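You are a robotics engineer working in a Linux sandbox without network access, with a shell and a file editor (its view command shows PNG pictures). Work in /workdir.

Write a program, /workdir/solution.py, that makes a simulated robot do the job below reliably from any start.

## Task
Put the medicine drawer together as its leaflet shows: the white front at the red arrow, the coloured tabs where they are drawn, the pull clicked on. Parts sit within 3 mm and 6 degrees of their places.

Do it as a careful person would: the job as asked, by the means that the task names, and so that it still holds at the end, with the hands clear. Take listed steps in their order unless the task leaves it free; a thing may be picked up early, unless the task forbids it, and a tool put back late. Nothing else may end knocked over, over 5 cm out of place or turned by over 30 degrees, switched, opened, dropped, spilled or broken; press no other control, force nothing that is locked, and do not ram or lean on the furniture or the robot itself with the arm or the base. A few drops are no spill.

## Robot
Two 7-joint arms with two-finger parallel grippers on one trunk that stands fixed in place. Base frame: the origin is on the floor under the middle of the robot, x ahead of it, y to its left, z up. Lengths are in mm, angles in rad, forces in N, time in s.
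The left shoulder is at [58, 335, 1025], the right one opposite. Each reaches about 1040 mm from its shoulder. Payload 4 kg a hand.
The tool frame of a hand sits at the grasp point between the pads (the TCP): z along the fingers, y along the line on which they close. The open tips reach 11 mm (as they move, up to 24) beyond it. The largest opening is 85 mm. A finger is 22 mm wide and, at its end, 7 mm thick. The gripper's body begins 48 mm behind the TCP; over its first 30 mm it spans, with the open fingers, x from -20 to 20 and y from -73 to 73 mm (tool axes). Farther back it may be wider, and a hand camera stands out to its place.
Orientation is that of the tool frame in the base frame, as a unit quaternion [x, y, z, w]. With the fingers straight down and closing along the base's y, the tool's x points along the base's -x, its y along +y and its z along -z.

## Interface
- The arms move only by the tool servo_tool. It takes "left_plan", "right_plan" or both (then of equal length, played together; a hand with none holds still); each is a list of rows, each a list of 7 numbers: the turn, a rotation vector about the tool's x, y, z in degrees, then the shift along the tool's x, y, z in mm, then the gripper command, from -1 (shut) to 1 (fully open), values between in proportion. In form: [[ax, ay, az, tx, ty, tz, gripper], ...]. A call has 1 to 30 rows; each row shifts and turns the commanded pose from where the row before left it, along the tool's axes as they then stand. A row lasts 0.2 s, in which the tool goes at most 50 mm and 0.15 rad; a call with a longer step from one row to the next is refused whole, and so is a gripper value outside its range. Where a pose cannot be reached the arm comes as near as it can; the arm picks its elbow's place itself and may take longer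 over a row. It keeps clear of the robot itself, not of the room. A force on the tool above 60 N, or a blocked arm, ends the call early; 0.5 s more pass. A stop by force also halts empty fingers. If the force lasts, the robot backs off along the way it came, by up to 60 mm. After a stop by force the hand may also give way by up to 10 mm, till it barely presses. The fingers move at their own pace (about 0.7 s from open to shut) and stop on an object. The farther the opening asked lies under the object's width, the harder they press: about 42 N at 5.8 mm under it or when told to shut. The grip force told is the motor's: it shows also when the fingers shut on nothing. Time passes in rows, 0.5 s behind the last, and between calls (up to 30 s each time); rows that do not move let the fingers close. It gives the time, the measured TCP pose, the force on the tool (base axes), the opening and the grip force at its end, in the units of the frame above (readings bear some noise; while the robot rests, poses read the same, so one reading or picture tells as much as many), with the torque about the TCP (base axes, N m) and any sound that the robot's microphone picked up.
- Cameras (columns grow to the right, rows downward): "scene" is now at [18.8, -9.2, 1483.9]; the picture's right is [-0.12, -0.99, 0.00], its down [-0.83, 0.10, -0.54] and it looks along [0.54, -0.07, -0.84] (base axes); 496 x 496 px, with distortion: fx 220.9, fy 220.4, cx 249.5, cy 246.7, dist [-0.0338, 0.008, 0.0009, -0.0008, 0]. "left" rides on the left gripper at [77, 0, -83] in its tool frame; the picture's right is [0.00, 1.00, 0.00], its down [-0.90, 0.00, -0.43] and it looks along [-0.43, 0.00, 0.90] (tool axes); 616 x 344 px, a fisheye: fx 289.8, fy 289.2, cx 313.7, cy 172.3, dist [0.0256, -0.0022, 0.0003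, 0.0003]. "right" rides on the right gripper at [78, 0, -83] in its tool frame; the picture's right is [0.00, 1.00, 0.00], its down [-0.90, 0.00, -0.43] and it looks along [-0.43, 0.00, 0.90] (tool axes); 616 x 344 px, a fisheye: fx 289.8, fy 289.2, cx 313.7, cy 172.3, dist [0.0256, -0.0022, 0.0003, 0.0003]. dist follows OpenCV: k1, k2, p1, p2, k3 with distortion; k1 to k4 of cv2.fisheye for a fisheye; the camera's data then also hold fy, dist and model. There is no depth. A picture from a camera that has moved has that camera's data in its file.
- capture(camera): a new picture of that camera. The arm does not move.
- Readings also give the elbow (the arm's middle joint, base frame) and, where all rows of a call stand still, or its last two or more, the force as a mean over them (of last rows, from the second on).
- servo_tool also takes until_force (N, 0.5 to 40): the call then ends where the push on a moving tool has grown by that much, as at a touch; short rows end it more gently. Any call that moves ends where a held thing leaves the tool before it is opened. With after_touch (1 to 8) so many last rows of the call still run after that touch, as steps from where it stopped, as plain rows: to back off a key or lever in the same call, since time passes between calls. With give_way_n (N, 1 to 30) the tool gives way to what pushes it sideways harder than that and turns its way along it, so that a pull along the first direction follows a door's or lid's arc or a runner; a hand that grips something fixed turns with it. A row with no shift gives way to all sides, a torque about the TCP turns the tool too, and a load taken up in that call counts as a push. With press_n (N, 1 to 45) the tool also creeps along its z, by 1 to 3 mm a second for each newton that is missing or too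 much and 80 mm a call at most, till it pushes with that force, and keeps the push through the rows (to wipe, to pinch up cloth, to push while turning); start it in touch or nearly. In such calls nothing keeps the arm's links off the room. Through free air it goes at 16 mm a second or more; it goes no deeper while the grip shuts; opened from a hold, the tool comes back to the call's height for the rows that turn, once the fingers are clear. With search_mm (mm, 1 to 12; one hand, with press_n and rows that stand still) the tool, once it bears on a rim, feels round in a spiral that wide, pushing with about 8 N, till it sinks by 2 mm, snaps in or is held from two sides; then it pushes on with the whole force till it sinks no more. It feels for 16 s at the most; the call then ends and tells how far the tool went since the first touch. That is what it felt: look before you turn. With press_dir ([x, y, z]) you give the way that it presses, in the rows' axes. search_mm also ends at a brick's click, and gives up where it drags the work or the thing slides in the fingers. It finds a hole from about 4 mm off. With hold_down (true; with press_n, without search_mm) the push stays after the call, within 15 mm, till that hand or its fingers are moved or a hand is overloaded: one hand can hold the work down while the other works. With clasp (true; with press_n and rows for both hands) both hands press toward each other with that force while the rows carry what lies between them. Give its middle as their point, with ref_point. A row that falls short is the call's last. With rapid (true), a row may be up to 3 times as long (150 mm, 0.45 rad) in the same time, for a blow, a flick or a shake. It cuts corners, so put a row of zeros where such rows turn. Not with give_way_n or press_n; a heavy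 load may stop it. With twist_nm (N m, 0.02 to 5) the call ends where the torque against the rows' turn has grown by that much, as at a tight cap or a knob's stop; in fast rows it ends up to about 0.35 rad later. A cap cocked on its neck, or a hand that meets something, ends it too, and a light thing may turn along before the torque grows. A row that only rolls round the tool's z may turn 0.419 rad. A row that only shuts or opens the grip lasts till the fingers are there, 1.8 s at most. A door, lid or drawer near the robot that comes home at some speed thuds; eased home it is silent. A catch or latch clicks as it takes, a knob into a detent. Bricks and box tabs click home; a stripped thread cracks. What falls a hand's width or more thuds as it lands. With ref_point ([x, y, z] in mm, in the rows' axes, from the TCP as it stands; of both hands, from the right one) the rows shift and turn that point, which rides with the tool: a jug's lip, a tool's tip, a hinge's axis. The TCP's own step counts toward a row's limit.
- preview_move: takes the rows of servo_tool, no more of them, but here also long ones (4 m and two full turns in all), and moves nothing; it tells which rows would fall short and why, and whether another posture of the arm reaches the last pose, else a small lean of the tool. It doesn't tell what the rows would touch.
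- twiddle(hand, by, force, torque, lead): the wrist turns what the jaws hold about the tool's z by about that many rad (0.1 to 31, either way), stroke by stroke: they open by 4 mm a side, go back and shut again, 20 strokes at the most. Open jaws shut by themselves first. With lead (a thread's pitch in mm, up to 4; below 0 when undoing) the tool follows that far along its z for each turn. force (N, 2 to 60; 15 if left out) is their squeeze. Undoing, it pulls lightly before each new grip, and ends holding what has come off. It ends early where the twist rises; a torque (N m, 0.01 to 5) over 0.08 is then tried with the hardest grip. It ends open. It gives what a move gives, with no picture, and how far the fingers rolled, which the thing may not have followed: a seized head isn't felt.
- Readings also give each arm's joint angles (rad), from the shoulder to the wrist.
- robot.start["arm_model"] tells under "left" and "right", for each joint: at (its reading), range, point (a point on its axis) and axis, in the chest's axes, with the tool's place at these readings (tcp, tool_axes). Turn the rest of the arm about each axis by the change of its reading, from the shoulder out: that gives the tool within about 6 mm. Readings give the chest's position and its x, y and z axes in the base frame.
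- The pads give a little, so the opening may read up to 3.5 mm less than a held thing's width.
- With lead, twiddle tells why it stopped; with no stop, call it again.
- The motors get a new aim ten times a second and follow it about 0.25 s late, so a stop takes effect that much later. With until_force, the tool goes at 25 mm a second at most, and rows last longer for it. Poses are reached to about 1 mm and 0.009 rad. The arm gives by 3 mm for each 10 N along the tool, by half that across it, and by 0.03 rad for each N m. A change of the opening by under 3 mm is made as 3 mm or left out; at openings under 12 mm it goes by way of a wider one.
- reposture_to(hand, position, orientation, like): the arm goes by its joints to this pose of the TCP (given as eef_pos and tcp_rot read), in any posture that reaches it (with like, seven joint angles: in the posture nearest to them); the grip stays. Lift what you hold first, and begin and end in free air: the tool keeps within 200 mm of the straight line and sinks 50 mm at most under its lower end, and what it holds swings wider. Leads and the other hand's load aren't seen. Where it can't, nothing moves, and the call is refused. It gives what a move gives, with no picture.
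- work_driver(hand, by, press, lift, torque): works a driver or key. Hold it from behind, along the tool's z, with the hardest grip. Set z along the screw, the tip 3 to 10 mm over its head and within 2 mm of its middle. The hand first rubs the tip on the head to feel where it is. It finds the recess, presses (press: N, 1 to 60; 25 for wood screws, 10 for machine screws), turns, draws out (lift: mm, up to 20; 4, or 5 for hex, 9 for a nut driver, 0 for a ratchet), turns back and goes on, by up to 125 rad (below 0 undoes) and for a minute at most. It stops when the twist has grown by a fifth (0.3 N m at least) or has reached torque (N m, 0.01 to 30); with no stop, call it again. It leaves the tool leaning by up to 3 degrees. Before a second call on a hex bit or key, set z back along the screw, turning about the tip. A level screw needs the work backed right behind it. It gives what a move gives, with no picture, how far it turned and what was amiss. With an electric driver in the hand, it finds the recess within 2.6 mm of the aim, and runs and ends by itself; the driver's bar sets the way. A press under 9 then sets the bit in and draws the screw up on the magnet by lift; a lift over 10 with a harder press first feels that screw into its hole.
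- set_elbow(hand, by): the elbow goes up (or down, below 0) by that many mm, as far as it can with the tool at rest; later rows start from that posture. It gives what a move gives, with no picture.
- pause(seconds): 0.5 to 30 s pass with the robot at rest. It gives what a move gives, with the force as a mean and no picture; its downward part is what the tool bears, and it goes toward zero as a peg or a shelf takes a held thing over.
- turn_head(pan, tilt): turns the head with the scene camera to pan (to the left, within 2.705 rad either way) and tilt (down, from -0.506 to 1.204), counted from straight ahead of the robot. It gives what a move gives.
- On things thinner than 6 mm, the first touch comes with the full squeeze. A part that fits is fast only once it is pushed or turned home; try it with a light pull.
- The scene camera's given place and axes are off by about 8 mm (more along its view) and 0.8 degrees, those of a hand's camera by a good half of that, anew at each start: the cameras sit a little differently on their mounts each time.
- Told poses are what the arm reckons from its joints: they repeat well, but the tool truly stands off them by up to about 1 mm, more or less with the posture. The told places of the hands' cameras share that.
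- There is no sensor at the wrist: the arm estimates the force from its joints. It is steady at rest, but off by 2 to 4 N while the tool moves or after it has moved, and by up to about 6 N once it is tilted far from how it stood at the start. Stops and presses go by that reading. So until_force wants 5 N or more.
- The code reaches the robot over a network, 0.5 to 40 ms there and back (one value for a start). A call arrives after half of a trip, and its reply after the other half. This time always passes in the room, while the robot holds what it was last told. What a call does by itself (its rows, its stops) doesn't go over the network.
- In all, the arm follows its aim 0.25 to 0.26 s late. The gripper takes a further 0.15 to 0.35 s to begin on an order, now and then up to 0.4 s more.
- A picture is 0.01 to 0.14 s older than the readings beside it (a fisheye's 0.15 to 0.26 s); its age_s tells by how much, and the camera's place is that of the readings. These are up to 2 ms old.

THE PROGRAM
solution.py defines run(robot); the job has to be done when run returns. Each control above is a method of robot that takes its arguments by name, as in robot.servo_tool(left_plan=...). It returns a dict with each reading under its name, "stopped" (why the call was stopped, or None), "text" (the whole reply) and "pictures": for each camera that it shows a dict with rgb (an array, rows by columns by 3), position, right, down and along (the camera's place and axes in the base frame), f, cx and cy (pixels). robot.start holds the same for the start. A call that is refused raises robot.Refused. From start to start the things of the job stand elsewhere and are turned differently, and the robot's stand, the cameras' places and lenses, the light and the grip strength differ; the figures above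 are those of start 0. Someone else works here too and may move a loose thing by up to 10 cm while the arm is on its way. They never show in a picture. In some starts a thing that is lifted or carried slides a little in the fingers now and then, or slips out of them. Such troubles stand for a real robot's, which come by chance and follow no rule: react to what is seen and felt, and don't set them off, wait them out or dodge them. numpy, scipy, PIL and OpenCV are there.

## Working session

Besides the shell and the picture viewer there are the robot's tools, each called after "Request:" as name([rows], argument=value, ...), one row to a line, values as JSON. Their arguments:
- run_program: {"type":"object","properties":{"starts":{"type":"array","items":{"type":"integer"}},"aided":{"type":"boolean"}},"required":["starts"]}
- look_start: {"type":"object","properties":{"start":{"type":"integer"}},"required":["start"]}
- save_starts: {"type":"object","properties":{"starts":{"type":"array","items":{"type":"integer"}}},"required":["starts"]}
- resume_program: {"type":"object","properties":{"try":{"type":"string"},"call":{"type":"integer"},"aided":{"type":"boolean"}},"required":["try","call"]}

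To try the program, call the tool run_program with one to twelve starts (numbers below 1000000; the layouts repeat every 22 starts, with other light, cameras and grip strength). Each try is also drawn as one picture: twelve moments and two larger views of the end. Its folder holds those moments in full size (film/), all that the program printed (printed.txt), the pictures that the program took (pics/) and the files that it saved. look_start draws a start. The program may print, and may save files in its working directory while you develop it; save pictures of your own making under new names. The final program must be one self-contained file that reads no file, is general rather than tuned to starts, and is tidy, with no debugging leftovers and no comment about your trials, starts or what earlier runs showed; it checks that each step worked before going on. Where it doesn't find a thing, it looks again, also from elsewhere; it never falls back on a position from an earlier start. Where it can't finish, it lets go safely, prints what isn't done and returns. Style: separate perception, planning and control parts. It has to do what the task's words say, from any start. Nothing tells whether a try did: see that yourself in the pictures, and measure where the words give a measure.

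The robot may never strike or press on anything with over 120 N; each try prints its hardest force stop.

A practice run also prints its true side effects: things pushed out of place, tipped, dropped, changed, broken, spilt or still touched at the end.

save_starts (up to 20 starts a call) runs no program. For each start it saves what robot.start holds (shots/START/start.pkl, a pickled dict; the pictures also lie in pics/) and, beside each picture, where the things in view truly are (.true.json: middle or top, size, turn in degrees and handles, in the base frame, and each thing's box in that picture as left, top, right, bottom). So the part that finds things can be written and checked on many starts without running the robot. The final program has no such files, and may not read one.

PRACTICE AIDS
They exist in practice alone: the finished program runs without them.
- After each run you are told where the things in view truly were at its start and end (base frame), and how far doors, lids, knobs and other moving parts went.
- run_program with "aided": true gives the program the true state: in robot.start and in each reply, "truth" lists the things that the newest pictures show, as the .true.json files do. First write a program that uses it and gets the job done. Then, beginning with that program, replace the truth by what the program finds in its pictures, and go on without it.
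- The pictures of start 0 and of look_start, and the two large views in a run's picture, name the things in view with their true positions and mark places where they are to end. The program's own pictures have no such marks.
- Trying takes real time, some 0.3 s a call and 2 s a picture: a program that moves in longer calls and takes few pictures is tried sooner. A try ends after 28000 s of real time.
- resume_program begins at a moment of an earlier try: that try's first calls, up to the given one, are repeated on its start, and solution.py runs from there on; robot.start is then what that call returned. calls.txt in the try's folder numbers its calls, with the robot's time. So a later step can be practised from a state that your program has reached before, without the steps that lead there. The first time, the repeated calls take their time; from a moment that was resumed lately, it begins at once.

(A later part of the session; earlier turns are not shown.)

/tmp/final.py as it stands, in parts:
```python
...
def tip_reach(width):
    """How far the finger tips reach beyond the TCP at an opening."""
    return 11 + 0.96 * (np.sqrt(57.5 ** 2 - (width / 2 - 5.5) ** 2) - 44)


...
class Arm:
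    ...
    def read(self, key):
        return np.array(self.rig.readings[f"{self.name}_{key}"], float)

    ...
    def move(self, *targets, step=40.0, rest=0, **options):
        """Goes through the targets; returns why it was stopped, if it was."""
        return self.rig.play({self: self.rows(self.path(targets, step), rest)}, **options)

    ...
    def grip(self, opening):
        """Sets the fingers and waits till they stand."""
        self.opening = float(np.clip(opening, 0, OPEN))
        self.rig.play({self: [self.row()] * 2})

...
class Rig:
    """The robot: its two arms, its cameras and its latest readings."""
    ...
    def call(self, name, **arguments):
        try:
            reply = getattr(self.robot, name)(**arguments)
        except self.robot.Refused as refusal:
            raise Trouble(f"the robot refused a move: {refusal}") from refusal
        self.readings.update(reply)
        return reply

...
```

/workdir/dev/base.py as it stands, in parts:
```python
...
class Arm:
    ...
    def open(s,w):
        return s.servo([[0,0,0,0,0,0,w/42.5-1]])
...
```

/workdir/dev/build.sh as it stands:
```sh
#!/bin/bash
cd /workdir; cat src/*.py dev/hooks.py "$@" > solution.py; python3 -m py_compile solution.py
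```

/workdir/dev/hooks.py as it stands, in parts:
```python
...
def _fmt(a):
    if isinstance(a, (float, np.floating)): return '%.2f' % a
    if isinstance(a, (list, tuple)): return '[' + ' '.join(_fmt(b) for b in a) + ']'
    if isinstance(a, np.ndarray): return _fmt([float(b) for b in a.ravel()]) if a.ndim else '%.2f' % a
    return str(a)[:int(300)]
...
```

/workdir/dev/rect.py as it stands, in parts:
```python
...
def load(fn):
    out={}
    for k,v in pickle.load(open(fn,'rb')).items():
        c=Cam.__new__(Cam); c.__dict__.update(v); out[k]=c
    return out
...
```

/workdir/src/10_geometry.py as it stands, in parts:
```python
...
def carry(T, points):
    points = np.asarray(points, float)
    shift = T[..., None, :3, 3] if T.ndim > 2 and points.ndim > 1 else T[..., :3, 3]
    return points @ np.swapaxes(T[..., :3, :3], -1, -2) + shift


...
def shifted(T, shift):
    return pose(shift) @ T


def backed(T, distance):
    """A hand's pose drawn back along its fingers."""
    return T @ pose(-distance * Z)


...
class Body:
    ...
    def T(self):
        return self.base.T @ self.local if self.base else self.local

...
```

Request:
run_program(starts=[44,46,51], aided=true)

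```text
start 44: the program ran to its end; ended at 417 s after 291 calls; force stops 0; side effects: none; picture: runs/041_start44/film.png
truly, at the start (base frame, mm): drawer front middle [560.0, 225.0, 786.0], turned -90.0 degrees; drawer back middle [620.0, 225.0, 776.0], turned 90.0 degrees; long divider middle [680.0, -115.0, 774.0], turned 0.0 degrees; short divider middle [680.0, 225.0, 774.0], turned -90.0 degrees; red index tab middle [680.0, -180.0, 775.0], turned -90.0 degrees; short divider middle [800.0, 225.0, 774.0], turned -90.0 degrees; yellow index tab middle [740.0, -180.0, 775.0], turned -90.0 degrees; short divider middle [740.0, 225.0, 774.0], turned -90.0 degrees; blue index tab middle [800.0, -180.0, 775.0], turned -90.0 degrees; name plate middle [670.0, -248.0, 769.0], turned -90.0 degrees; teal pull middle [580.0, -205.0, 779.0], turned -90.0 degrees; folded green t-shirt middle [661.0, -425.0, 771.0], turned -89.0 degrees; medicine drawer carcass middle [690.0, 20.0, 778.0], turned -90.0 degrees; folded green t-shirt middle [660.0, -434.0, 750.0], turned -91.0 degrees; drawer parts board middle [680.0, 20.0, 760.0], turned -90.0 degrees
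truly, at the end (base frame, mm): drawer front middle [560.0, 225.0, 786.0], turned -90.0 degrees; drawer back middle [620.0, 225.0, 776.0], turned 90.0 degrees; long divider middle [680.0, -115.0, 774.0], turned 0.0 degrees; short divider middle [680.0, 225.0, 774.0], turned -90.0 degrees; red index tab middle [680.0, -180.0, 775.0], turned -90.0 degrees; short divider middle [800.0, 225.0, 774.0], turned -90.0 degrees; yellow index tab middle [740.0, -180.0, 775.0], turned -90.0 degrees; short divider middle [740.0, 225.0, 774.0], turned -90.0 degrees; blue index tab middle [800.0, -180.0, 775.0], turned -90.0 degrees; name plate middle [553.0, -87.0, 752.0], turned -90.0 degrees; teal pull middle [579.0, -205.0, 778.0], turned -90.0 degrees; medicine drawer carcass middle [690.0, 20.0, 778.0], turned -90.0 degrees; drawer parts board middle [680.0, 20.0, 760.0], turned -90.0 degrees; plaster pack middle [565.0, 420.0, 748.0], turned -87.0 degrees; gauze pack middle [640.0, 415.0, 748.0], turned -94.0 degrees; folded green t-shirt middle [661.0, -425.0, 771.0], turned -89.0 degrees

start 46: the program ran to its end; ended at 414 s after 293 calls; force stops 0; side effects: none; picture: runs/041_start46/film.png
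truly, at the start (base frame, mm): drawer front middle [560.0, 225.0, 786.0], turned -90.0 degrees; drawer back middle [620.0, 225.0, 776.0], turned 90.0 degrees; long divider middle [680.0, -115.0, 774.0], turned 0.0 degrees; short divider middle [680.0, 225.0, 774.0], turned -90.0 degrees; red index tab middle [680.0, -180.0, 775.0], turned -90.0 degrees; short divider middle [800.0, 225.0, 774.0], turned -90.0 degrees; yellow index tab middle [740.0, -180.0, 775.0], turned -90.0 degrees; short divider middle [740.0, 225.0, 774.0], turned -90.0 degrees; blue index tab middle [800.0, -180.0, 775.0], turned -90.0 degrees; name plate middle [670.0, -248.0, 769.0], turned -90.0 degrees; teal pull middle [580.0, -205.0, 779.0], turned -90.0 degrees; medicine drawer carcass middle [690.0, 20.0, 778.0], turned -90.0 degrees; drawer parts board middle [680.0, 20.0, 760.0], turned -90.0 degrees; folded green t-shirt middle [661.0, -425.0, 771.0], turned -89.0 degrees; plaster pack middle [565.0, 420.0, 748.0], turned -87.0 degrees; folded green t-shirt middle [660.0, -434.0, 750.0], turned -91.0 degrees
truly, at the end (base frame, mm): drawer front middle [560.0, 225.0, 786.0], turned -90.0 degrees; drawer back middle [620.0, 225.0, 776.0], turned 90.0 degrees; long divider middle [680.0, -115.0, 774.0], turned 0.0 degrees; short divider middle [680.0, 225.0, 774.0], turned -90.0 degrees; red index tab middle [680.0, -180.0, 775.0], turned -90.0 degrees; short divider middle [800.0, 225.0, 774.0], turned -90.0 degrees; yellow index tab middle [740.0, -180.0, 775.0], turned -90.0 degrees; short divider middle [740.0, 225.0, 774.0], turned -90.0 degrees; blue index tab middle [800.0, -180.0, 775.0], turned -90.0 degrees; name plate middle [546.0, -90.0, 752.0], turned -92.0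 degrees; teal pull middle [579.0, -205.0, 778.0], turned -90.0 degrees; medicine drawer carcass middle [690.0, 20.0, 778.0], turned -90.0 degrees; drawer parts board middle [680.0, 20.0, 760.0], turned -90.0 degrees; plaster pack middle [565.0, 420.0, 748.0], turned -87.0 degrees; gauze pack middle [640.0, 415.0, 748.0], turned -94.0 degrees; folded green t-shirt middle [661.0, -425.0, 771.0], turned -89.0 degrees

start 51: the program ran to its end; ended at 507 s after 307 calls; force stops 0; side effects: none; picture: runs/041_start51/film.png
truly, at the start (base frame, mm): drawer front middle [560.0, 225.0, 786.0], turned -90.0 degrees; drawer back middle [620.0, 225.0, 776.0], turned 90.0 degrees; long divider middle [680.0, -115.0, 774.0], turned 0.0 degrees; short divider middle [680.0, 225.0, 774.0], turned -90.0 degrees; red index tab middle [680.0, -180.0, 775.0], turned -90.0 degrees; short divider middle [800.0, 225.0, 774.0], turned -90.0 degrees; yellow index tab middle [740.0, -180.0, 775.0], turned -90.0 degrees; short divider middle [740.0, 225.0, 774.0], turned -90.0 degrees; blue index tab middle [800.0, -180.0, 775.0], turned -90.0 degrees; name plate middle [670.0, -248.0, 769.0], turned -90.0 degrees; teal pull middle [580.0, -205.0, 779.0], turned -90.0 degrees; folded green t-shirt middle [661.0, -425.0, 771.0], turned -89.0 degrees; medicine drawer carcass middle [690.0, 20.0, 778.0], turned -90.0 degrees; drawer parts board middle [680.0, 20.0, 760.0], turned -90.0 degrees; folded green t-shirt middle [660.0, -434.0, 750.0], turned -91.0 degrees; plaster pack middle [565.0, 420.0, 748.0], turned -87.0 degrees
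truly, at the end (base frame, mm): drawer front middle [560.0, 225.0, 786.0], turned -90.0 degrees; drawer back middle [620.0, 225.0, 776.0], turned 90.0 degrees; long divider middle [680.0, -115.0, 774.0], turned 0.0 degrees; short divider middle [680.0, 225.0, 774.0], turned -90.0 degrees; red index tab middle [680.0, -180.0, 775.0], turned -90.0 degrees; short divider middle [800.0, 225.0, 774.0], turned -90.0 degrees; yellow index tab middle [740.0, -180.0, 775.0], turned -90.0 degrees; short divider middle [740.0, 225.0, 774.0], turned -90.0 degrees; blue index tab middle [800.0, -180.0, 775.0], turned -90.0 degrees; name plate middle [551.0, -78.0, 752.0], turned -92.0 degrees; teal pull middle [579.0, -205.0, 778.0], turned -90.0 degrees; medicine drawer carcass middle [690.0, 20.0, 778.0], turned -90.0 degrees; drawer parts board middle [680.0, 20.0, 760.0], turned -90.0 degrees; plaster pack middle [565.0, 420.0, 748.0], turned -87.0 degrees; gauze pack middle [640.0, 415.0, 748.0], turned -94.0 degrees; folded green t-shirt middle [661.0, -425.0, 771.0], turned -89.0 degrees
```

```bash
cd /workdir && grep -h TRIAL runs/041*/log.txt | awk -F'|' '{n[$2"|"$3]++; k[$2"|"$3]+=$4} END{for(v in n) print v, k[v]"/"n[v]}' | sort; grep -h -E "TRIAL|LOST" runs/041_start51/log.txt | sed 's/\[{.*//; s/|.*|\([0-9][0-9]|[01]\)|/\1/' | cut -c8-230
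```

```text
8 2 -1.5 lift shut|50 7/9
8 feel 2 -1.5 lift shut|50 4/9
8 feel 2 -1.5 shut lift|50 9/9
8 feel 2 shut lift|36 9/9
8 feel 2 shut lift|50 8/9
8 feel p8:2 p8:shut lift|50 8/9
TRIAL 50|0 8(w58.0 z-0.4 f0 g0) feel(w58.0 z1.9 f4 g0) 2(w53.2 z1.2 f5 g1) shut(w50.1 z0.3 f6 g34) lift(w38.9 z-10.6 f-2 g1) 
TRIAL 50|0 8(w58.0 z-1.0 f-0 g0) feel(w58.0 z-0.2 f2 g0) 2(w52.4 z-1.5 f2 g2) -1.5(w48.7 z-1.7 f4 g3) lift(w48.4 z-14.3 f-2 g0) shut(w0.0 z-14.2 f-2 g29) 
TRIAL 50|0 8(w58.0 z-0.1 f1 g0) feel(w58.0 z-0.1 f1 g0) p8:2(w52.4 z-0.5 f8 g2) p8:shut(w0.0 z-4.6 f9 g27) lift(w0.0 z-14.9 f-2 g30) 
LOST the name plate is no longer where it was
TRIAL 50|1 8(w58.5 z-0.4 f-0 g0) 2(w52.4 z-0.4 f-0 g0) -1.5(w49.6 z-0.5 f-0 g4) lift(w49.6 z-15.5 f-2 g3) shut(w49.6 z-15.3 f-2 g32) 
TRIAL 50|1 8(w58.0 z-0.0 f-0 g0) feel(w58.0 z2.2 f2 g0) 2(w52.9 z1.2 f4 g0) -1.5(w50.1 z0.6 f4 g10) shut(w50.1 z0.4 f4 g33) lift(w50.1 z-12.2 f-2 g33) 
TRIAL 36|1 8(w44.5 z0.3 f0 g0) feel(w44.5 z2.0 f4 g1) 2(w38.4 z1.1 f6 g2) shut(w36.1 z0.8 f5 g37) lift(w36.1 z-10.8 f-1 g37) 
TRIAL 50|1 8(w58.5 z0.4 f1 g0) feel(w58.5 z1.9 f5 g1) 2(w53.2 z0.8 f7 g1) shut(w50.1 z-0.1 f8 g36) lift(w50.1 z-10.8 f-1 g36) 
TRIAL 50|0 8(w58.5 z0.4 f0 g0) feel(w58.5 z2.4 f5 g0) 2(w52.1 z1.0 f5 g1) -1.5(w50.1 z0.4 f7 g17) lift(w49.3 z-11.0 f-1 g0) shut(w0.0 z-11.1 f-1 g22) 
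TRIAL 50|1 8(w57.7 z0.2 f1 g0) feel(w58.0 z2.1 f6 g1) p8:2(w50.1 z0.6 f8 g2) p8:shut(w50.1 z0.2 f7 g32) lift(w50.1 z-10.3 f-2 g32) 
TRIAL 50|1 8(w58.5 z-0.1 f0 g0) 2(w52.4 z0.0 f0 g0) -1.5(w50.1 z-0.1 f0 g3) lift(w50.1 z-15.4 f-3 g4) shut(w50.1 z-15.4 f-2 g33) 
TRIAL 50|1 8(w58.5 z-0.7 f-1 g0) feel(w58.5 z2.4 f3 g1) 2(w53.2 z1.8 f6 g0) -1.5(w50.1 z0.5 f7 g18) shut(w50.1 z0.3 f8 g33) lift(w50.1 z-10.2 f-2 g34) 
TRIAL 36|1 8(w44.5 z0.2 f1 g0) feel(w44.8 z1.6 f6 g1) 2(w38.9 z0.7 f7 g1) shut(w36.1 z0.2 f7 g37) lift(w36.1 z-10.7 f-0 g36) 
TRIAL 50|1 8(w58.5 z-0.2 f0 g0) feel(w58.5 z2.3 f4 g0) 2(w52.9 z1.2 f4 g0) shut(w50.1 z0.2 f7 g36) lift(w50.1 z-10.9 f-2 g37) 
TRIAL 50|1 8(w58.5 z0.2 f0 g0) feel(w58.8 z2.2 f4 g0) 2(w52.9 z0.9 f6 g3) -1.5(w50.1 z0.3 f-1 g9) lift(w50.1 z-14.6 f-2 g10) shut(w50.1 z-14.5 f-2 g33) 
TRIAL 50|1 8(w58.5 z-0.1 f-0 g0) feel(w58.8 z2.1 f4 g0) p8:2(w50.1 z0.5 f8 g4) p8:shut(w50.1 z0.5 f9 g32) lift(w50.1 z-10.0 f-1 g33) 
TRIAL 50|1 8(w58.5 z0.1 f2 g0) 2(w52.4 z0.1 f2 g0) -1.5(w50.1 z-0.0 f2 g4) lift(w50.1 z-14.8 f-1 g4) shut(w50.1 z-14.6 f-1 g33) 
TRIAL 50|1 8(w58.5 z-0.3 f0 g0) feel(w58.5 z2.2 f2 g0) 2(w52.4 z1.0 f4 g0) -1.5(w50.1 z0.2 f6 g16) shut(w50.1 z0.1 f6 g35) lift(w50.1 z-12.7 f-0 g35) 
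TRIAL 36|1 8(w44.5 z0.2 f-1 g0) feel(w44.5 z1.8 f0 g0) 2(w38.9 z1.1 f2 g0) shut(w36.1 z0.6 f4 g37) lift(w36.1 z-13.1 f-3 g37) 
```

```bash
cd /workdir && grep -h TRIAL runs/041_start4[46]/log.txt | grep '|0|' | sed 's/\[{.*//; s/|.*|\([0-9][0-9]|[01]\)|/\1/' | cut -c8-230; cat > /tmp/x.py <<'EOF'
import pickle
_STATE = dict(arm_model=ARM_MODEL)
def _run(robot):
    rig = Rig(robot); arm = rig.right; arm.opening = 72
    def say(op): print(op, 'w%.1f' % arm.width, _fmt(arm.T[:3, 3]), 'tips z', _fmt([carry(arm.T, (x, s * arm.width / 2, tip_reach(arm.width)))[2] for s in (-1, 1) for x in (-11, 11)]), _fmt(arm.read('ft_force')), arm.read('grasp_force'))
    def truth(): print([t for t in rig.call('capture', camera='right')['truth'] if 'name plate' in str(t)])
    truth(); say('start'); print(_fmt(arm.T[:3, :3].T)); T = arm.T
    arm.grip(58); say('58')
    print(arm.move(backed(T, -4.5), step=1.0, until_force=6)); say('feel')
    arm.grip(52); say('52'); truth()
    arm.grip(48.5); say('48.5')
    arm.grip(0); say('0'); truth()
    arm.move(shifted(arm.T, 22 * Z), until_force=20); say('lift')
EOF
python3 -c "
import pickle; print('ARM_MODEL =', pickle.load(open('shots/0/start.pkl','rb'))['arm_model'])" > /tmp/am.py; dev/build.sh /tmp/am.py /tmp/x.py
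```

```text
TRIAL 50|0 8(w58.4 z-0.3 f-0 g0) 2(w52.4 z-0.3 f-0 g0) -1.5(w50.0 z-0.6 f1 g31) lift(w48.8 z-15.7 f-2 g0) shut(w0.0 z-15.7 f-2 g22) 
TRIAL 50|0 8(w58.4 z0.1 f-0 g0) feel(w58.4 z1.7 f4 g0) 2(w52.4 z0.6 f6 g0) -1.5(w50.0 z-0.1 f6 g18) lift(w48.8 z-10.6 f-2 g0) shut(w0.0 z-10.5 f-2 g23) 
TRIAL 50|0 8(w58.4 z-1.3 f-0 g0) feel(w58.4 z1.8 f2 g0) 2(w52.4 z0.6 f3 g0) -1.5(w50.0 z0.1 f3 g16) lift(w58.9 z-13.1 f-1 g0) shut(w0.0 z-13.1 f-1 g35) 
TRIAL 50|0 8(w58.4 z0.1 f1 g0) feel(w58.4 z2.0 f5 g1) 2(w50.8 z0.6 f7 g1) -1.5(w50.0 z0.3 f6 g17) lift(w48.8 z-10.3 f-3 g0) shut(w0.0 z-10.3 f-3 g26) 
TRIAL 50|0 8(w58.4 z-0.2 f1 g0) 2(w52.4 z-0.2 f1 g0) -1.5(w55.5 z-0.3 f1 g0) lift(w48.8 z-6.2 f-0 g0) shut(w0.0 z-6.6 f-0 g35) 
```

Request:
resume_program(try="039_start51", call=258, aided=true)

```text
start 51: the program ran to its end; ended at 469 s after 9 calls; force stops 0; side effects: none; picture: runs/042_start51/film.png
truly, at the start (base frame, mm): drawer front middle [560.0, 225.0, 786.0], turned -90.0 degrees; drawer back middle [620.0, 225.0, 776.0], turned 90.0 degrees; long divider middle [680.0, -115.0, 774.0], turned 0.0 degrees; short divider middle [680.0, 225.0, 774.0], turned -90.0 degrees; red index tab middle [680.0, -180.0, 775.0], turned -90.0 degrees; short divider middle [800.0, 225.0, 774.0], turned -90.0 degrees; yellow index tab middle [740.0, -180.0, 775.0], turned -90.0 degrees; short divider middle [740.0, 225.0, 774.0], turned -90.0 degrees; blue index tab middle [800.0, -180.0, 775.0], turned -90.0 degrees; name plate middle [670.0, -248.0, 769.0], turned -90.0 degrees; teal pull middle [580.0, -205.0, 779.0], turned -90.0 degrees; folded green t-shirt middle [661.0, -425.0, 771.0], turned -89.0 degrees; medicine drawer carcass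 middle [690.0, 20.0, 778.0], turned -90.0 degrees; drawer parts board middle [680.0, 20.0, 760.0], turned -90.0 degrees; folded green t-shirt middle [660.0, -434.0, 750.0], turned -91.0 degrees; plaster pack middle [565.0, 420.0, 748.0], turned -87.0 degrees
truly, at the end (base frame, mm): drawer front middle [591.0, 19.0, 791.0], turned -90.0 degrees; drawer back middle [791.0, 19.0, 781.0], turned 90.0 degrees; long divider middle [691.0, 19.0, 779.0], turned 0.0 degrees; short divider middle [741.0, 20.0, 779.0], turned -90.0 degrees; red index tab middle [641.0, 54.0, 804.0], turned -90.0 degrees; short divider middle [641.0, 19.0, 779.0], turned -90.0 degrees; yellow index tab middle [691.0, -17.0, 804.0], turned -90.0 degrees; short divider middle [691.0, 19.0, 779.0], turned -90.0 degrees; blue index tab middle [741.0, 56.0, 804.0], turned -91.0 degrees; name plate middle [533.0, 25.0, 752.0], turned -74.0 degrees; teal pull middle [581.0, 19.0, 806.0], turned -90.0 degrees; drawer parts board middle [680.0, 20.0, 760.0], turned -90.0 degrees; medicine drawer carcass middle [691.0, 19.0, 778.0], turned -90.0 degrees; plaster pack middle [565.0, 420.0, 748.0], turned -87.0 degrees; gauze pack middle [640.0, 415.0, 748.0], turned -94.0 degrees; ointment pack middle [715.0, 420.0, 748.0], turned -88.0 degrees
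[{'name': 'name plate', 'centre': [532.0, 25.0, 752.0], 'size': [50.0, 2.0, 36.0], 'yaw': -75.0, 'tilt': 90, 'foot_top_z': [751.0, 753.0]}]
start w72.5 [533.10 24.40 772.80] tips z [757.29 757.24 757.56 757.50] [-0.70 1.90 0.40] 0.1
[0.96 0.27 -0.00 0.27 -0.96 0.00 -0.00 -0.00 -1.00]
58 w58.5 [533.20 24.10 772.50] tips z [753.39 753.33 753.60 753.55] [-0.70 1.70 0.40] 0.1
None
feel w58.5 [533.00 24.40 770.10] tips z [751.01 751.01 751.13 751.12] [1.30 1.70 3.00] 0.0
52 w52.4 [532.50 25.80 771.40] tips z [751.14 751.14 751.14 751.14] [-0.80 3.40 4.90] 0.6
[{'name': 'name plate', 'centre': [531.0, 26.0, 752.0], 'size': [50.0, 2.0, 36.0], 'yaw': -74.0, 'tilt': 90, 'foot_top_z': [751.0, 753.0]}]
48.5 w50.1 [532.70 25.50 771.80] tips z [751.10 751.14 751.11 751.16] [-0.20 2.40 5.20] 8.5
0 w50.1 [532.70 25.40 771.90] tips z [751.20 751.24 751.21 751.26] [-0.20 2.10 5.30] 34.9
[{'name': 'name plate', 'centre': [532.0, 25.0, 753.0], 'size': [50.0, 2.0, 36.0], 'yaw': -74.0, 'tilt': 92, 'foot_top_z': [751.0, 755.0]}]
lift w42.8 [532.70 24.90 790.90] tips z [769.06 769.11 769.08 769.12] [0.40 1.10 -0.70] 1.7
```

```bash
cd /workdir && cp old/final_1.py solution.py && python3 dev/final.py /tmp/chk.py && cmp /tmp/chk.py solution.py && echo same && wc -l solution.py && grep -n "TRIES" solution.py && grep -n "def pinch" -A45 src/50*.py | head -120; ls src
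```

```text
2311 lines
same
2311 solution.py
1917:TRIES = 10
2279:                if count == TRIES:
49:def pinches(shape, closing):
50-    """Ways to pinch a shape along one axis: (pose of the finger tips, width, cost, thickness if flush)."""
51-    u, v = (axis for axis in range(3) if axis != closing)
52-    counts = np.where(np.arange(3) == closing, 1, np.clip(np.ceil(2 * shape.size), 1, 100)).astype(int)
53-    cell = shape.size / counts
54-    cells = shape.low + (np.array(list(np.ndindex(*counts))) + 0.5) * cell
55-    flat = cells[:, None, [u, v]]
56-    inside = ((flat > shape.boxes[:, 0, [u, v]]) & (flat < shape.boxes[:, 1, [u, v]])).all(2)
57-    cells, inside = cells[inside.any(1)], inside[inside.any(1)]
58-    tops = np.where(inside, shape.boxes[:, 1, closing], -np.inf).max(1)
59-    bottoms = np.where(inside, shape.boxes[:, 0, closing], np.inf).min(1)
60-    thin, step = min(u, v, key=lambda axis: shape.size[axis]), 4 if shape.size.max() < 70 else 8
61-    for angle in np.radians(np.arange(0, 360, 15)):
62-        y, z = np.eye(3)[closing], np.cos(angle) * np.eye(3)[u] + np.sin(angle) * np.eye(3)[v]
63-        x = np.cross(y, z)
64-        across, along = (cells - shape.middle) @ x, (cells - shape.middle) @ z
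65-        for side in step * np.arange(np.ceil(across.min() / step), across.max() / step):
66-            strip = np.flatnonzero(np.abs(across - side) < 11)
67-            first, last = along[strip].min() - 0.3, along[strip].max() + 0.3
68-            tips = [(first + depth, 0.0) for depth in (6, 9, 13, 18, 25) if first + depth < last + 5]
69-            if shape.size[thin] < 12 and abs(z[thin]) > 0.45:       # with the tips flush with the far face
70-                room = shape.size[thin] / 2 - np.sign(z[thin]) * side * x[thin] - 11 * abs(x[thin])
71-                tips += [((room - less) / abs(z[thin]), shape.size[thin] * (less == 0.8 and abs(z[thin]) > 0.99))
72-                         for less in (0, 0.8, 1.6)]
73-            for tip, thickness in tips:
74-                pad = strip[along[strip] < tip]
75-                top, bottom = tops[pad].max(initial=-np.inf), bottoms[pad].min(initial=np.inf)
76-                touch = cells[pad[(tops[pad] > top - 0.3) & (bottoms[pad] < bottom + 0.3)]]
77-                area = len(touch) * cell[u] * cell[v]
78-                if area > 14:
79-                    lever, radius = length(touch.mean(0) - shape.middle), length(touch.std(0))
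80-                    point = shape.middle + side * x + tip * z + ((top + bottom) / 2 - shape.middle[closing]) * y
81-                    yield pose(point, np.c_[x, y, z]), top - bottom, 90 / area + (lever / radius / 6) ** 2, thickness
82-
83-
84-@functools.cache
85-def grasps_of(shape):
86-    """All grasps of a shape; a thin one may also be taken by its edges while it lies askew."""
87-    found = []
88-    for closing in np.flatnonzero(shape.size < OPEN - 8):
89-        for tips, width, cost, thickness in pinches(shape, closing):
90-            found.append((tips, width, cost))
91-            for roll in (*range(-28, 0, 4), *range(4, 29, 4)) if thickness else ():
92-                sine, cosine = np.abs(np.sin(np.radians(roll))), np.cos(np.radians(roll))
93-                askew = (tips @ pose((0.8 - thickness / 2) * Z, turn(roll * X))
94-                         @ pose(((width * sine + thickness * cosine) / 2 - 0.6) * Z))
10_geometry.py
20_kit.py
30_perception.py
32_search.py
35_scene.py
40_control.py
50_plan.py
60_task.py
```

```bash
cd /workdir && cat src/60_task.py
```

```text
# ----------------------------------------------------------------------------
# The job
# ----------------------------------------------------------------------------
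# From where the hands' cameras overlook the board: x, y toward the hand's own side, height, heading, lean.
STATIONS = ((-70, 160, 340, 0, 0), (-50, 300, 270, -90, 32))
LOW_STATION = (-70, 110, 210, -90, -42)
WIDER_STATIONS = ((-60, 330, 380, 0, 0), (30, 230, 340, -45, 10))
CLEAR = 88.0                    # over the board, fingers are clear of the drawer
ENTRY = 2.0                     # over the mouth of the grooves, a part is lined up
TRIES = 10


class Job:
    """Puts the drawer together, step by step."""

    def __init__(self, robot):
        self.rig = Rig(robot)
        self.holds = self.rig.holds
        self.scene = self.grasps = self.shoves = self.motion = self.drawn = None
        self.done = set()

    def set_up(self, T):
        self.scene = Scene(T)
        self.grasps = GraspPlanner(self.scene, self.rig.arms)
        self.shoves = ShovePlanner(self.scene, self.grasps)
        self.motion = MotionPlanner(self.scene, self.holds)

    # -- moving and looking

    def go(self, arm, target, *other_targets):
        """Takes a hand to a pose, and the other to the first of its poses that it can get to."""
        for other_target in other_targets or [parked(arm.other)]:
            paths = self.motion.together(arm, target, other_target)
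            if paths and self.rig.travel(paths, rest=2):
                return
        raise Trouble(f"there is no free way for the {arm.name} hand")

    def rise(self, arm):
        """Draws a hand straight up till it is clear of the drawer."""
        arm.move(self.motion.raised(arm, arm.T, CLEAR), step=20, rest=2)

    def park(self):
        if self.scene:
            self.go(self.rig.left, parked(self.rig.left))

    def look(self, *arms):
        for hold in self.holds.values():
            hold.part.put(hold.arm.T @ inverse(hold.grasp))
        return [self.rig.look(arm) for arm in arms]

    def overlook(self, station):
        """Views of the board's halves from both hands."""
        x, y, height, heading, lean = station
        for arm in self.rig.arms:
            arm.opening = OPEN
        self.go(self.rig.left, *(
            arm.leaned(overhead(carry(self.scene.board.T, (x, arm.side * y, height)), arm.side * heading, lean))
            for arm in self.rig.arms))
        return self.look(*self.rig.arms)

    # -- finding things

    def sight_board(self):
        """The kit as one body, roughly placed by the head's camera."""
        for arm in self.rig.arms:
            try:
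                arm.reposture(parked(arm))
            except Trouble:
                note("REPOSTURE REFUSED")
                arm.move(parked(arm))
        for pan, tilt in ((0.0, 0.85), (0.5, 0.85), (-0.5, 0.85), (0.0, 0.5)):
            self.rig.call("turn_head", pan=pan, tilt=tilt)
            view = self.rig.look()
            score, T = find_board(view)
            note("board", score, T[:3, 3])
            if score > 0.35:
                kit = Body("kit", kit_shape(), T)
                fit([view], [kit], {kit: ON_TABLE}, (5, 4, 3, 2), (3, 3, 3, 0.3, 0.3, 0.3))
                return kit
        raise Trouble("the kit's board is not to be seen")

    def survey(self):
        """Finds the board and the parts on it, and how the cameras sit on the hands."""
        kit, views = self.sight_board(), []
        self.set_up(kit.T)
        for station, reach in zip((*STATIONS, LOW_STATION), (36, 14, 10)):
            steps = grid({0: (reach, 2), 1: (reach, 2), 2: (reach / 2, reach / 4), 5: (1.5, 1.5)})
            for view in self.overlook(station):
                nudge(view, [view], [kit], [kit], steps)
                fit([view], [kit], {}, (5, 4, 3, 2), (30, 30, 30, 2, 2, 2))
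                views.append(view)
            fit(views, [kit], {kit: ON_TABLE}, (2, 2), mounts=True)
            self.set_up(kit.T)
        note("kit", difference(np.eye(4), kit.T), [difference(np.eye(4), a.mount) for a in self.rig.arms])
        if support(views, [kit], [kit]) < 0.45:
            raise Trouble("the kit does not look as expected")
        self.scene.lock_on_all(views)
        self.scene.face_arrow(views)
        self.scene.missing.update([part for part in self.scene.parts.values() if not self.scene.shows(views, part)])
        for part in list(self.scene.missing):
            self.scene.find(views, part)
        show("survey", views, self.scene.bodies())

    def read_leaflet(self):
        """Reads from the leaflet behind the board where the tabs go."""
        for y in (20, -100, 140, -220, 260):
            arm = self.rig.left if y > 0 else self.rig.right
            frame = self.scene.board.T @ pose((258, y, 35), LEAFLET_AXES)
            with contextlib.suppress(Trouble):
                self.go(arm.other, parked(arm.other), *self.motion.facing(arm, frame))
                view, = self.look(arm)
                show("leaflet", [view], self.scene.bodies())
                self.drawn = read_plan(view, frame)
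            if self.drawn:
                return
        raise Trouble("the leaflet's plan is not to be seen")

    def search(self, part):
        """Looks for a part on the board, then also round it; tells whether it is found."""
        views = []
        for apron, stations in enumerate((STATIONS, WIDER_STATIONS)):
            views += [view for station in stations for view in self.overlook(station)]
            self.scene.lock_on_all(views)
            show("search", views, self.scene.bodies())
            if self.scene.find(views, part, apron):
                return True
        return False

    def inspect(self, part):
        """Looks closely from several sides how a loose part lies."""
        views = []
        for arm, T in self.motion.close_ups(self.rig.arms, part):
            arm.opening = OPEN
            if self.motion.together(arm, T, parked(arm.other)):
                self.go(arm, T)
                views += self.look(arm)
        if len(views) < 2:
            views += self.overlook(STATIONS[0])
        self.scene.missing.add(part)
        self.scene.lock_on_all(views)
        show("close", views, self.scene.bodies() + [part])
        if not self.scene.find(views, part, 1, close=True):
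            raise Trouble(f"the {part.name} is not to be found")
        self.scene.rest(views, part)

    def measure(self, hold, base):
        """Measures with both cameras how a held part stands to a base, and corrects the hold by that."""
        arm, part = hold.arm, hold.part
        views = self.look(arm, arm.other)
        edges = self.scene.in_fingers(views, part, backed(arm.T, -tip_reach(hold.width)), base)
        note("measure", [support([v], self.scene.bodies(), [part]) for v in views], difference(arm.T @ inverse(hold.grasp), part.T), "base", [support([v], self.scene.bodies(), self.scene.on(base)) for v in views])
        show("held", views, self.scene.bodies())
        if edges < 0.35:
            raise Trouble(f"the {part.name} is not to be seen in the fingers")
        hold.grasp = inverse(part.T) @ arm.T
        return views

    # -- taking and passing on

    def pinch(self, hold, T, slack=0.0, feel=False):
        """Takes an open hand along its fingers to T and shuts it; tells whether it has the part.

        With feel, the tips are first set down on what bears the part, so that they catch thin edges.
        """
        arm, start, opening = hold.arm, hold.arm.T, hold.arm.opening
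        arm.move(arm.leaned(backed(T, 28), limit=REACH), step=25)
        arm.move(T, until_force=10)
        note("reached", difference(T, arm.T), arm.read("ft_force"))
        if near(arm.T, T, 3, 2):
            arm.settle(T, 0.5, 1)
            if feel:
                arm.grip(min(opening, hold.width + 8))
                arm.move(backed(T, -4.5), step=1.0, until_force=6)
                note("felt down", difference(T, arm.T))
                arm.grip(hold.width + 2)
            arm.grip(0)
            note("gripped", arm.width, hold.width, arm.read("ft_force"), difference(T, arm.T))
            if arm.holds(hold.width, slack):
                self.holds[arm] = hold
                return True
            arm.grip(opening)
        arm.move(start, step=20)
        return False

    def approach(self, arm, part, local):
        """Brings a hand before a pose in a part's frame and sees that the part is still there; returns the view."""
        self.go(arm, arm.leaned(backed(part.T @ local, STANDOFF)))
        view, = self.look(arm)
        there = self.scene.confirm(view, part)
        show("pick", [view], self.scene.bodies())
        if not there:
            raise Trouble(f"the {part.name} is no longer where it was")
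        return view

    def pick(self, part, place):
        """Takes a part from where it stands or lies."""
        hold, local, opening = self.grasps.take(part, place)
        arm, skewed = hold.arm, angle_between(local[:3, 2], hold.grasp[:3, 2]) > 5
        note("PICK", part.name, describe(hold), opening - hold.width, "skew", angle_between(local[:3, 2], hold.grasp[:3, 2]))
        arm.opening = min(opening, OPEN)
        view = self.approach(arm, part, local)
        by_thin_edges = hold.width > 20 and part.shape.size[0] < 9
        if not self.pinch(hold, view.reached(part.T @ local), 10.0 * skewed, by_thin_edges):
            raise Trouble(f"the fingers did not get hold of the {part.name}")
        if not skewed:
            hold.grasp = inverse(view.reached(part.T)) @ arm.T
        if arm.move(arm.leaned(shifted(arm.T, 22 * Z), limit=REACH), until_force=20):
            raise Trouble(f"the {part.name} is caught on something")
        note("lifted", arm.width)
        if not arm.holds(hold.width):
            raise Trouble(f"the {part.name} does not sit well in the fingers")
        return hold

    def shove(self, part):
        """Shoves a part that can't be taken as it lies with the shut fingers."""
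        arm, touch, shift = self.shoves.shove(part)
        local, arm.opening = inverse(part.T) @ shifted(touch, -RUN_UP * unit(shift)), 0
        start = self.approach(arm, part, local).reached(part.T @ local)
        arm.move(arm.leaned(backed(start, 28), limit=REACH), step=25)
        if not arm.move(start, until_force=8) or near(arm.T, start, 1.5, 1):
            arm.move(shifted(start, RUN_UP * unit(shift) + shift), until_force=8)
            gone = max((arm.T - start)[:3, 3] @ unit(shift) - RUN_UP, 0)
            note("shoved", gone, arm.read("ft_force"))
            part.put_at(shifted(part.T, gone * unit(shift)), self.scene.board)
            arm.move(shifted(arm.T, -3 * unit(shift)))
        arm.move(arm.leaned(backed(arm.T, STANDOFF), limit=REACH), step=20)

    def hand_over(self, hold, taken):
        """Passes a part to the other hand; returns the hold in which it is then."""
        giver, taker, part = hold.arm, taken.arm, hold.part
        meeting = self.grasps.meeting(hold, taken)
        note("HANDOVER", describe(hold), describe(taken), carry(inverse(self.scene.board.T) @ meeting, part.shape.middle))
        taker.opening = min(taken.width + 14, OPEN)
        self.go(giver, meeting @ hold.grasp, backed(meeting @ taken.grasp, STANDOFF))
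        views = self.measure(hold, self.scene.board)
        if (not near(part.T, meeting, 12, 8) or between_hands(hold.grasps, taken.grasps)[0, 0] < 1.5
                or not self.pinch(taken, views[1].reached(part.T @ taken.grasp))):
            return hold
        del self.holds[giver]
        giver.grip(hold.width + 11)
        giver.move(backed(giver.T, STANDOFF), step=20)
        return taken

    def let_go(self, hold):
        del self.holds[hold.arm]
        hold.arm.grip(hold.width + 11)
        self.rise(hold.arm)

    def lay_down(self, hold):
        """Lowers a part that is still held onto a free spot of the board, and lets go."""
        arm, hold.width = hold.arm, max(hold.width, hold.arm.width)
        with contextlib.suppress(Trouble):
            if arm.is_loaded:
                self.rise(arm)
                self.go(arm, shifted(self.motion.free_spot(hold), 20 * Z))
        with contextlib.suppress(Trouble):
            if arm.is_loaded:
                arm.move(shifted(arm.T, (self.scene.level - arm.T[2, 3]) * Z), until_force=6)
        self.let_go(hold)

    # -- putting in

    def line_up(self, hold, place):
        """Brings a held part over the mouth of its grooves; returns how high to let it go, or None if held unfit."""
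        arm, part = hold.arm, hold.part
        for _ in range(4):
            self.measure(hold, self.scene.carcass)
            entry = place.at(place.depth + ENTRY, place.aside)
            cost, symmetry, short = (v[0] for v in self.grasps.puts(arm, part, place, hold.grasps))
            note("miss", difference(entry, part.T), cost)
            if np.isinf(cost) or symmetry or not near(shifted(entry, HOVER * Z), part.T, 25, 25):
                return None
            if near(entry, part.T, 2.0, 1.5):
                break
            arm.settle(holding(arm, entry, hold.grasp), rest=2)
        return short

    def lower(self, hold, place, offset, short):
        """Lowers a lined up part by feel; returns how high over its seat it got."""
        arm, self.rig.heard = hold.arm, ""
        entry, inside, seat = (holding(arm, place.at(height) @ pose(offset), hold.grasp)
                               for height in (place.depth + ENTRY, place.depth - 5, short or -3))
        arm.settle(entry)
        if not arm.move(inside, step=1.0, until_force=6):
            arm.move(seat, until_force=10)
            if place.clicks:
                self.press(arm, place)
        note("lowered", difference(place.at(), arm.T @ inverse(hold.grasp)), arm.read("ft_force"))
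        return hold.height_in(place)

    def press(self, arm, place):
        """Presses a part home; one that has yet to click is pressed harder and harder till it does."""
        for force in (15, 25, 35, 45):
            arm.press_down(force)
            note("press", force, arm.read("ft_force"), arm.T[:3, 3])
            if not place.clicks or self.rig.has_clicked:
                return

    def insert(self, hold, place):
        """Puts a held part in and lets go; returns False if it turns out to be held unfit for that."""
        arm, part = hold.arm, hold.part
        _, symmetry, _ = self.grasps.puts(arm, part, place, hold.grasps)
        hold.grasp = part.shape.symmetries[symmetry[0]] @ hold.grasp
        hover = place.depth + (2 if part in self.scene.strayed else 1) * HOVER
        self.go(arm, holding(arm, place.at(hover, place.aside), hold.grasp), *self.motion.watches(hold, place))
        for offset in ((0, 0, 0), (0, 0, 0), (0.6, 0, 0), (-0.6, 0, 0), (0, 0.6, 0), (0, -0.6, 0)):
            short = self.line_up(hold, place)
            if short is None:
                self.rise(arm)
                return False
            height = self.lower(hold, place, offset, short)
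            if height < short + 3:
                part.put(place.local @ pose(max(height, 0) * Z), place.base)
                self.let_go(hold)
                return True
            arm.move(holding(arm, place.at(place.depth + 2 * HOVER) @ pose(offset), hold.grasp), step=15, rest=2)
        raise Trouble(f"the {part.name} does not go in")

    def push_down(self, part, place):
        """Pushes a part that is in its grooves home with the shut fingers; returns the height felt."""
        push = self.grasps.push(part, place)
        arm, T = push.arm, holding(push.arm, place.at(place.miss(part)[2] + 3), push.grasp)
        note("PUSH", describe(push))
        arm.opening = 0
        self.go(arm, arm.leaned(shifted(T, HOVER * Z), limit=REACH), *self.motion.watches(push, place))
        arm.move(T, step=2, until_force=10)
        self.press(arm, place)
        height = push.height_in(place)
        note("felt", height)
        arm.move(arm.leaned(shifted(T, 2 * HOVER * Z), limit=REACH), step=20, rest=2)
        return height

    def see_home(self, part, place, push_first):
        """Looks at a part in its grooves and pushes it down while it stands high; tells whether it sits."""
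        for push in (push_first, True, True):
            heights = [self.push_down(part, place)] if push else np.arange(0, max(place.miss(part)[2], 0) + 2.5, 4)
            views = self.look(*self.rig.arms)
            there = self.scene.in_place(views, part, place, heights)
            note("SEATED", part.name, there, place.miss(part))
            show("done", views, self.scene.bodies())
            if not there or (heights[0] < 1.8 if push else place.miss(part)[2] < 1.3):
                return there
        return False

    # -- the whole

    def take_up(self, part, place):
        """Takes a part; one that no hand can take as it lies is first shoved to where one can."""
        for _ in range(3):
            try:
                return self.pick(part, place)
            except NoGrasp:
                self.shove(part)
                self.inspect(part)
        return self.pick(part, place)

    def bring(self, part, place):
        """Takes a part and puts it in, by way of the other hand if need be."""
        hold = self.take_up(part, place)
        for _ in range(6):
            _, _, taken = self.grasps.choose(part, place, {hold.arm: hold.grasps})
            if taken:
                hold = self.hand_over(hold, taken)
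            elif self.insert(hold, place):
                return
        raise Trouble(f"the {part.name} could not be brought into a good hold")

    def fit_in(self, part, place):
        """Finds a part and sees it into its place."""
        if part in self.scene.missing and not self.search(part):
            part.put(place.local, place.base)       # it may be hidden in the drawer
        if part in self.scene.missing | self.scene.strayed:
            self.inspect(part)
        if place.has(part) and self.see_home(part, place, True):
            return
        self.bring(part, place)
        if not self.see_home(part, place, place.clicks and not self.rig.has_clicked):
            raise Trouble(f"the {part.name} does not sit in its place")

    def do_step(self, step):
        """Puts in the parts {part: place} of one step; one that can't be taken as it lies waits for the others."""
        waiting = [(part, 1) for part in step if part not in self.done]
        while waiting:
            part, count = waiting.pop(0)
            try:
                self.fit_in(part, step[part])
                self.done.add(part)
            except Trouble as trouble:
                print(f"Try {count} for the {part.name}: {trouble}.")
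                note("TROUBLE", trouble)
                untouched = isinstance(trouble, NoGrasp) and not self.holds
                waiting.insert(len(waiting) if untouched else 0, (part, count + 1))
                if not untouched:
                    self.scene.missing.add(part)
                for hold in list(self.holds.values()):
                    self.lay_down(hold)
                if count == TRIES:
                    raise
            checkpoint(self)

    def check(self, parts):
        """Looks the drawer over; those of the parts that have left their places count as not done."""
        views = [view for station in STATIONS for view in self.overlook(station)]
        self.scene.lock_on_all(views)
        show("check", views, self.scene.bodies())
        lost = {part for part in parts if not self.scene.shows(views, part)}
        note("CHECK", [part.name for part in lost])
        self.done -= lost
        self.scene.missing |= lost

    def assemble(self):
        """Does the leaflet's steps, then again what a later one has undone."""
        steps = leaflet(self.scene.carcass, self.scene.parts, self.drawn)
        for step in steps:
            self.do_step(step)
        self.check(itertools.chain(*steps[:-1]))
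        for step in steps:
            self.do_step(step)


def run(robot):
    job = Job(robot)
    try:
        if not restore(job): job.survey()
        if not job.drawn: job.read_leaflet()
        job.assemble()
        print("The drawer is put together.")
    except Trouble as trouble:
        done = {part.name for part in job.done}
        print(f"Not finished: {trouble}. Not in place: {', '.join(name for name in PARTS if name not in done)}.")
    with contextlib.suppress(Trouble):
        job.park()
```

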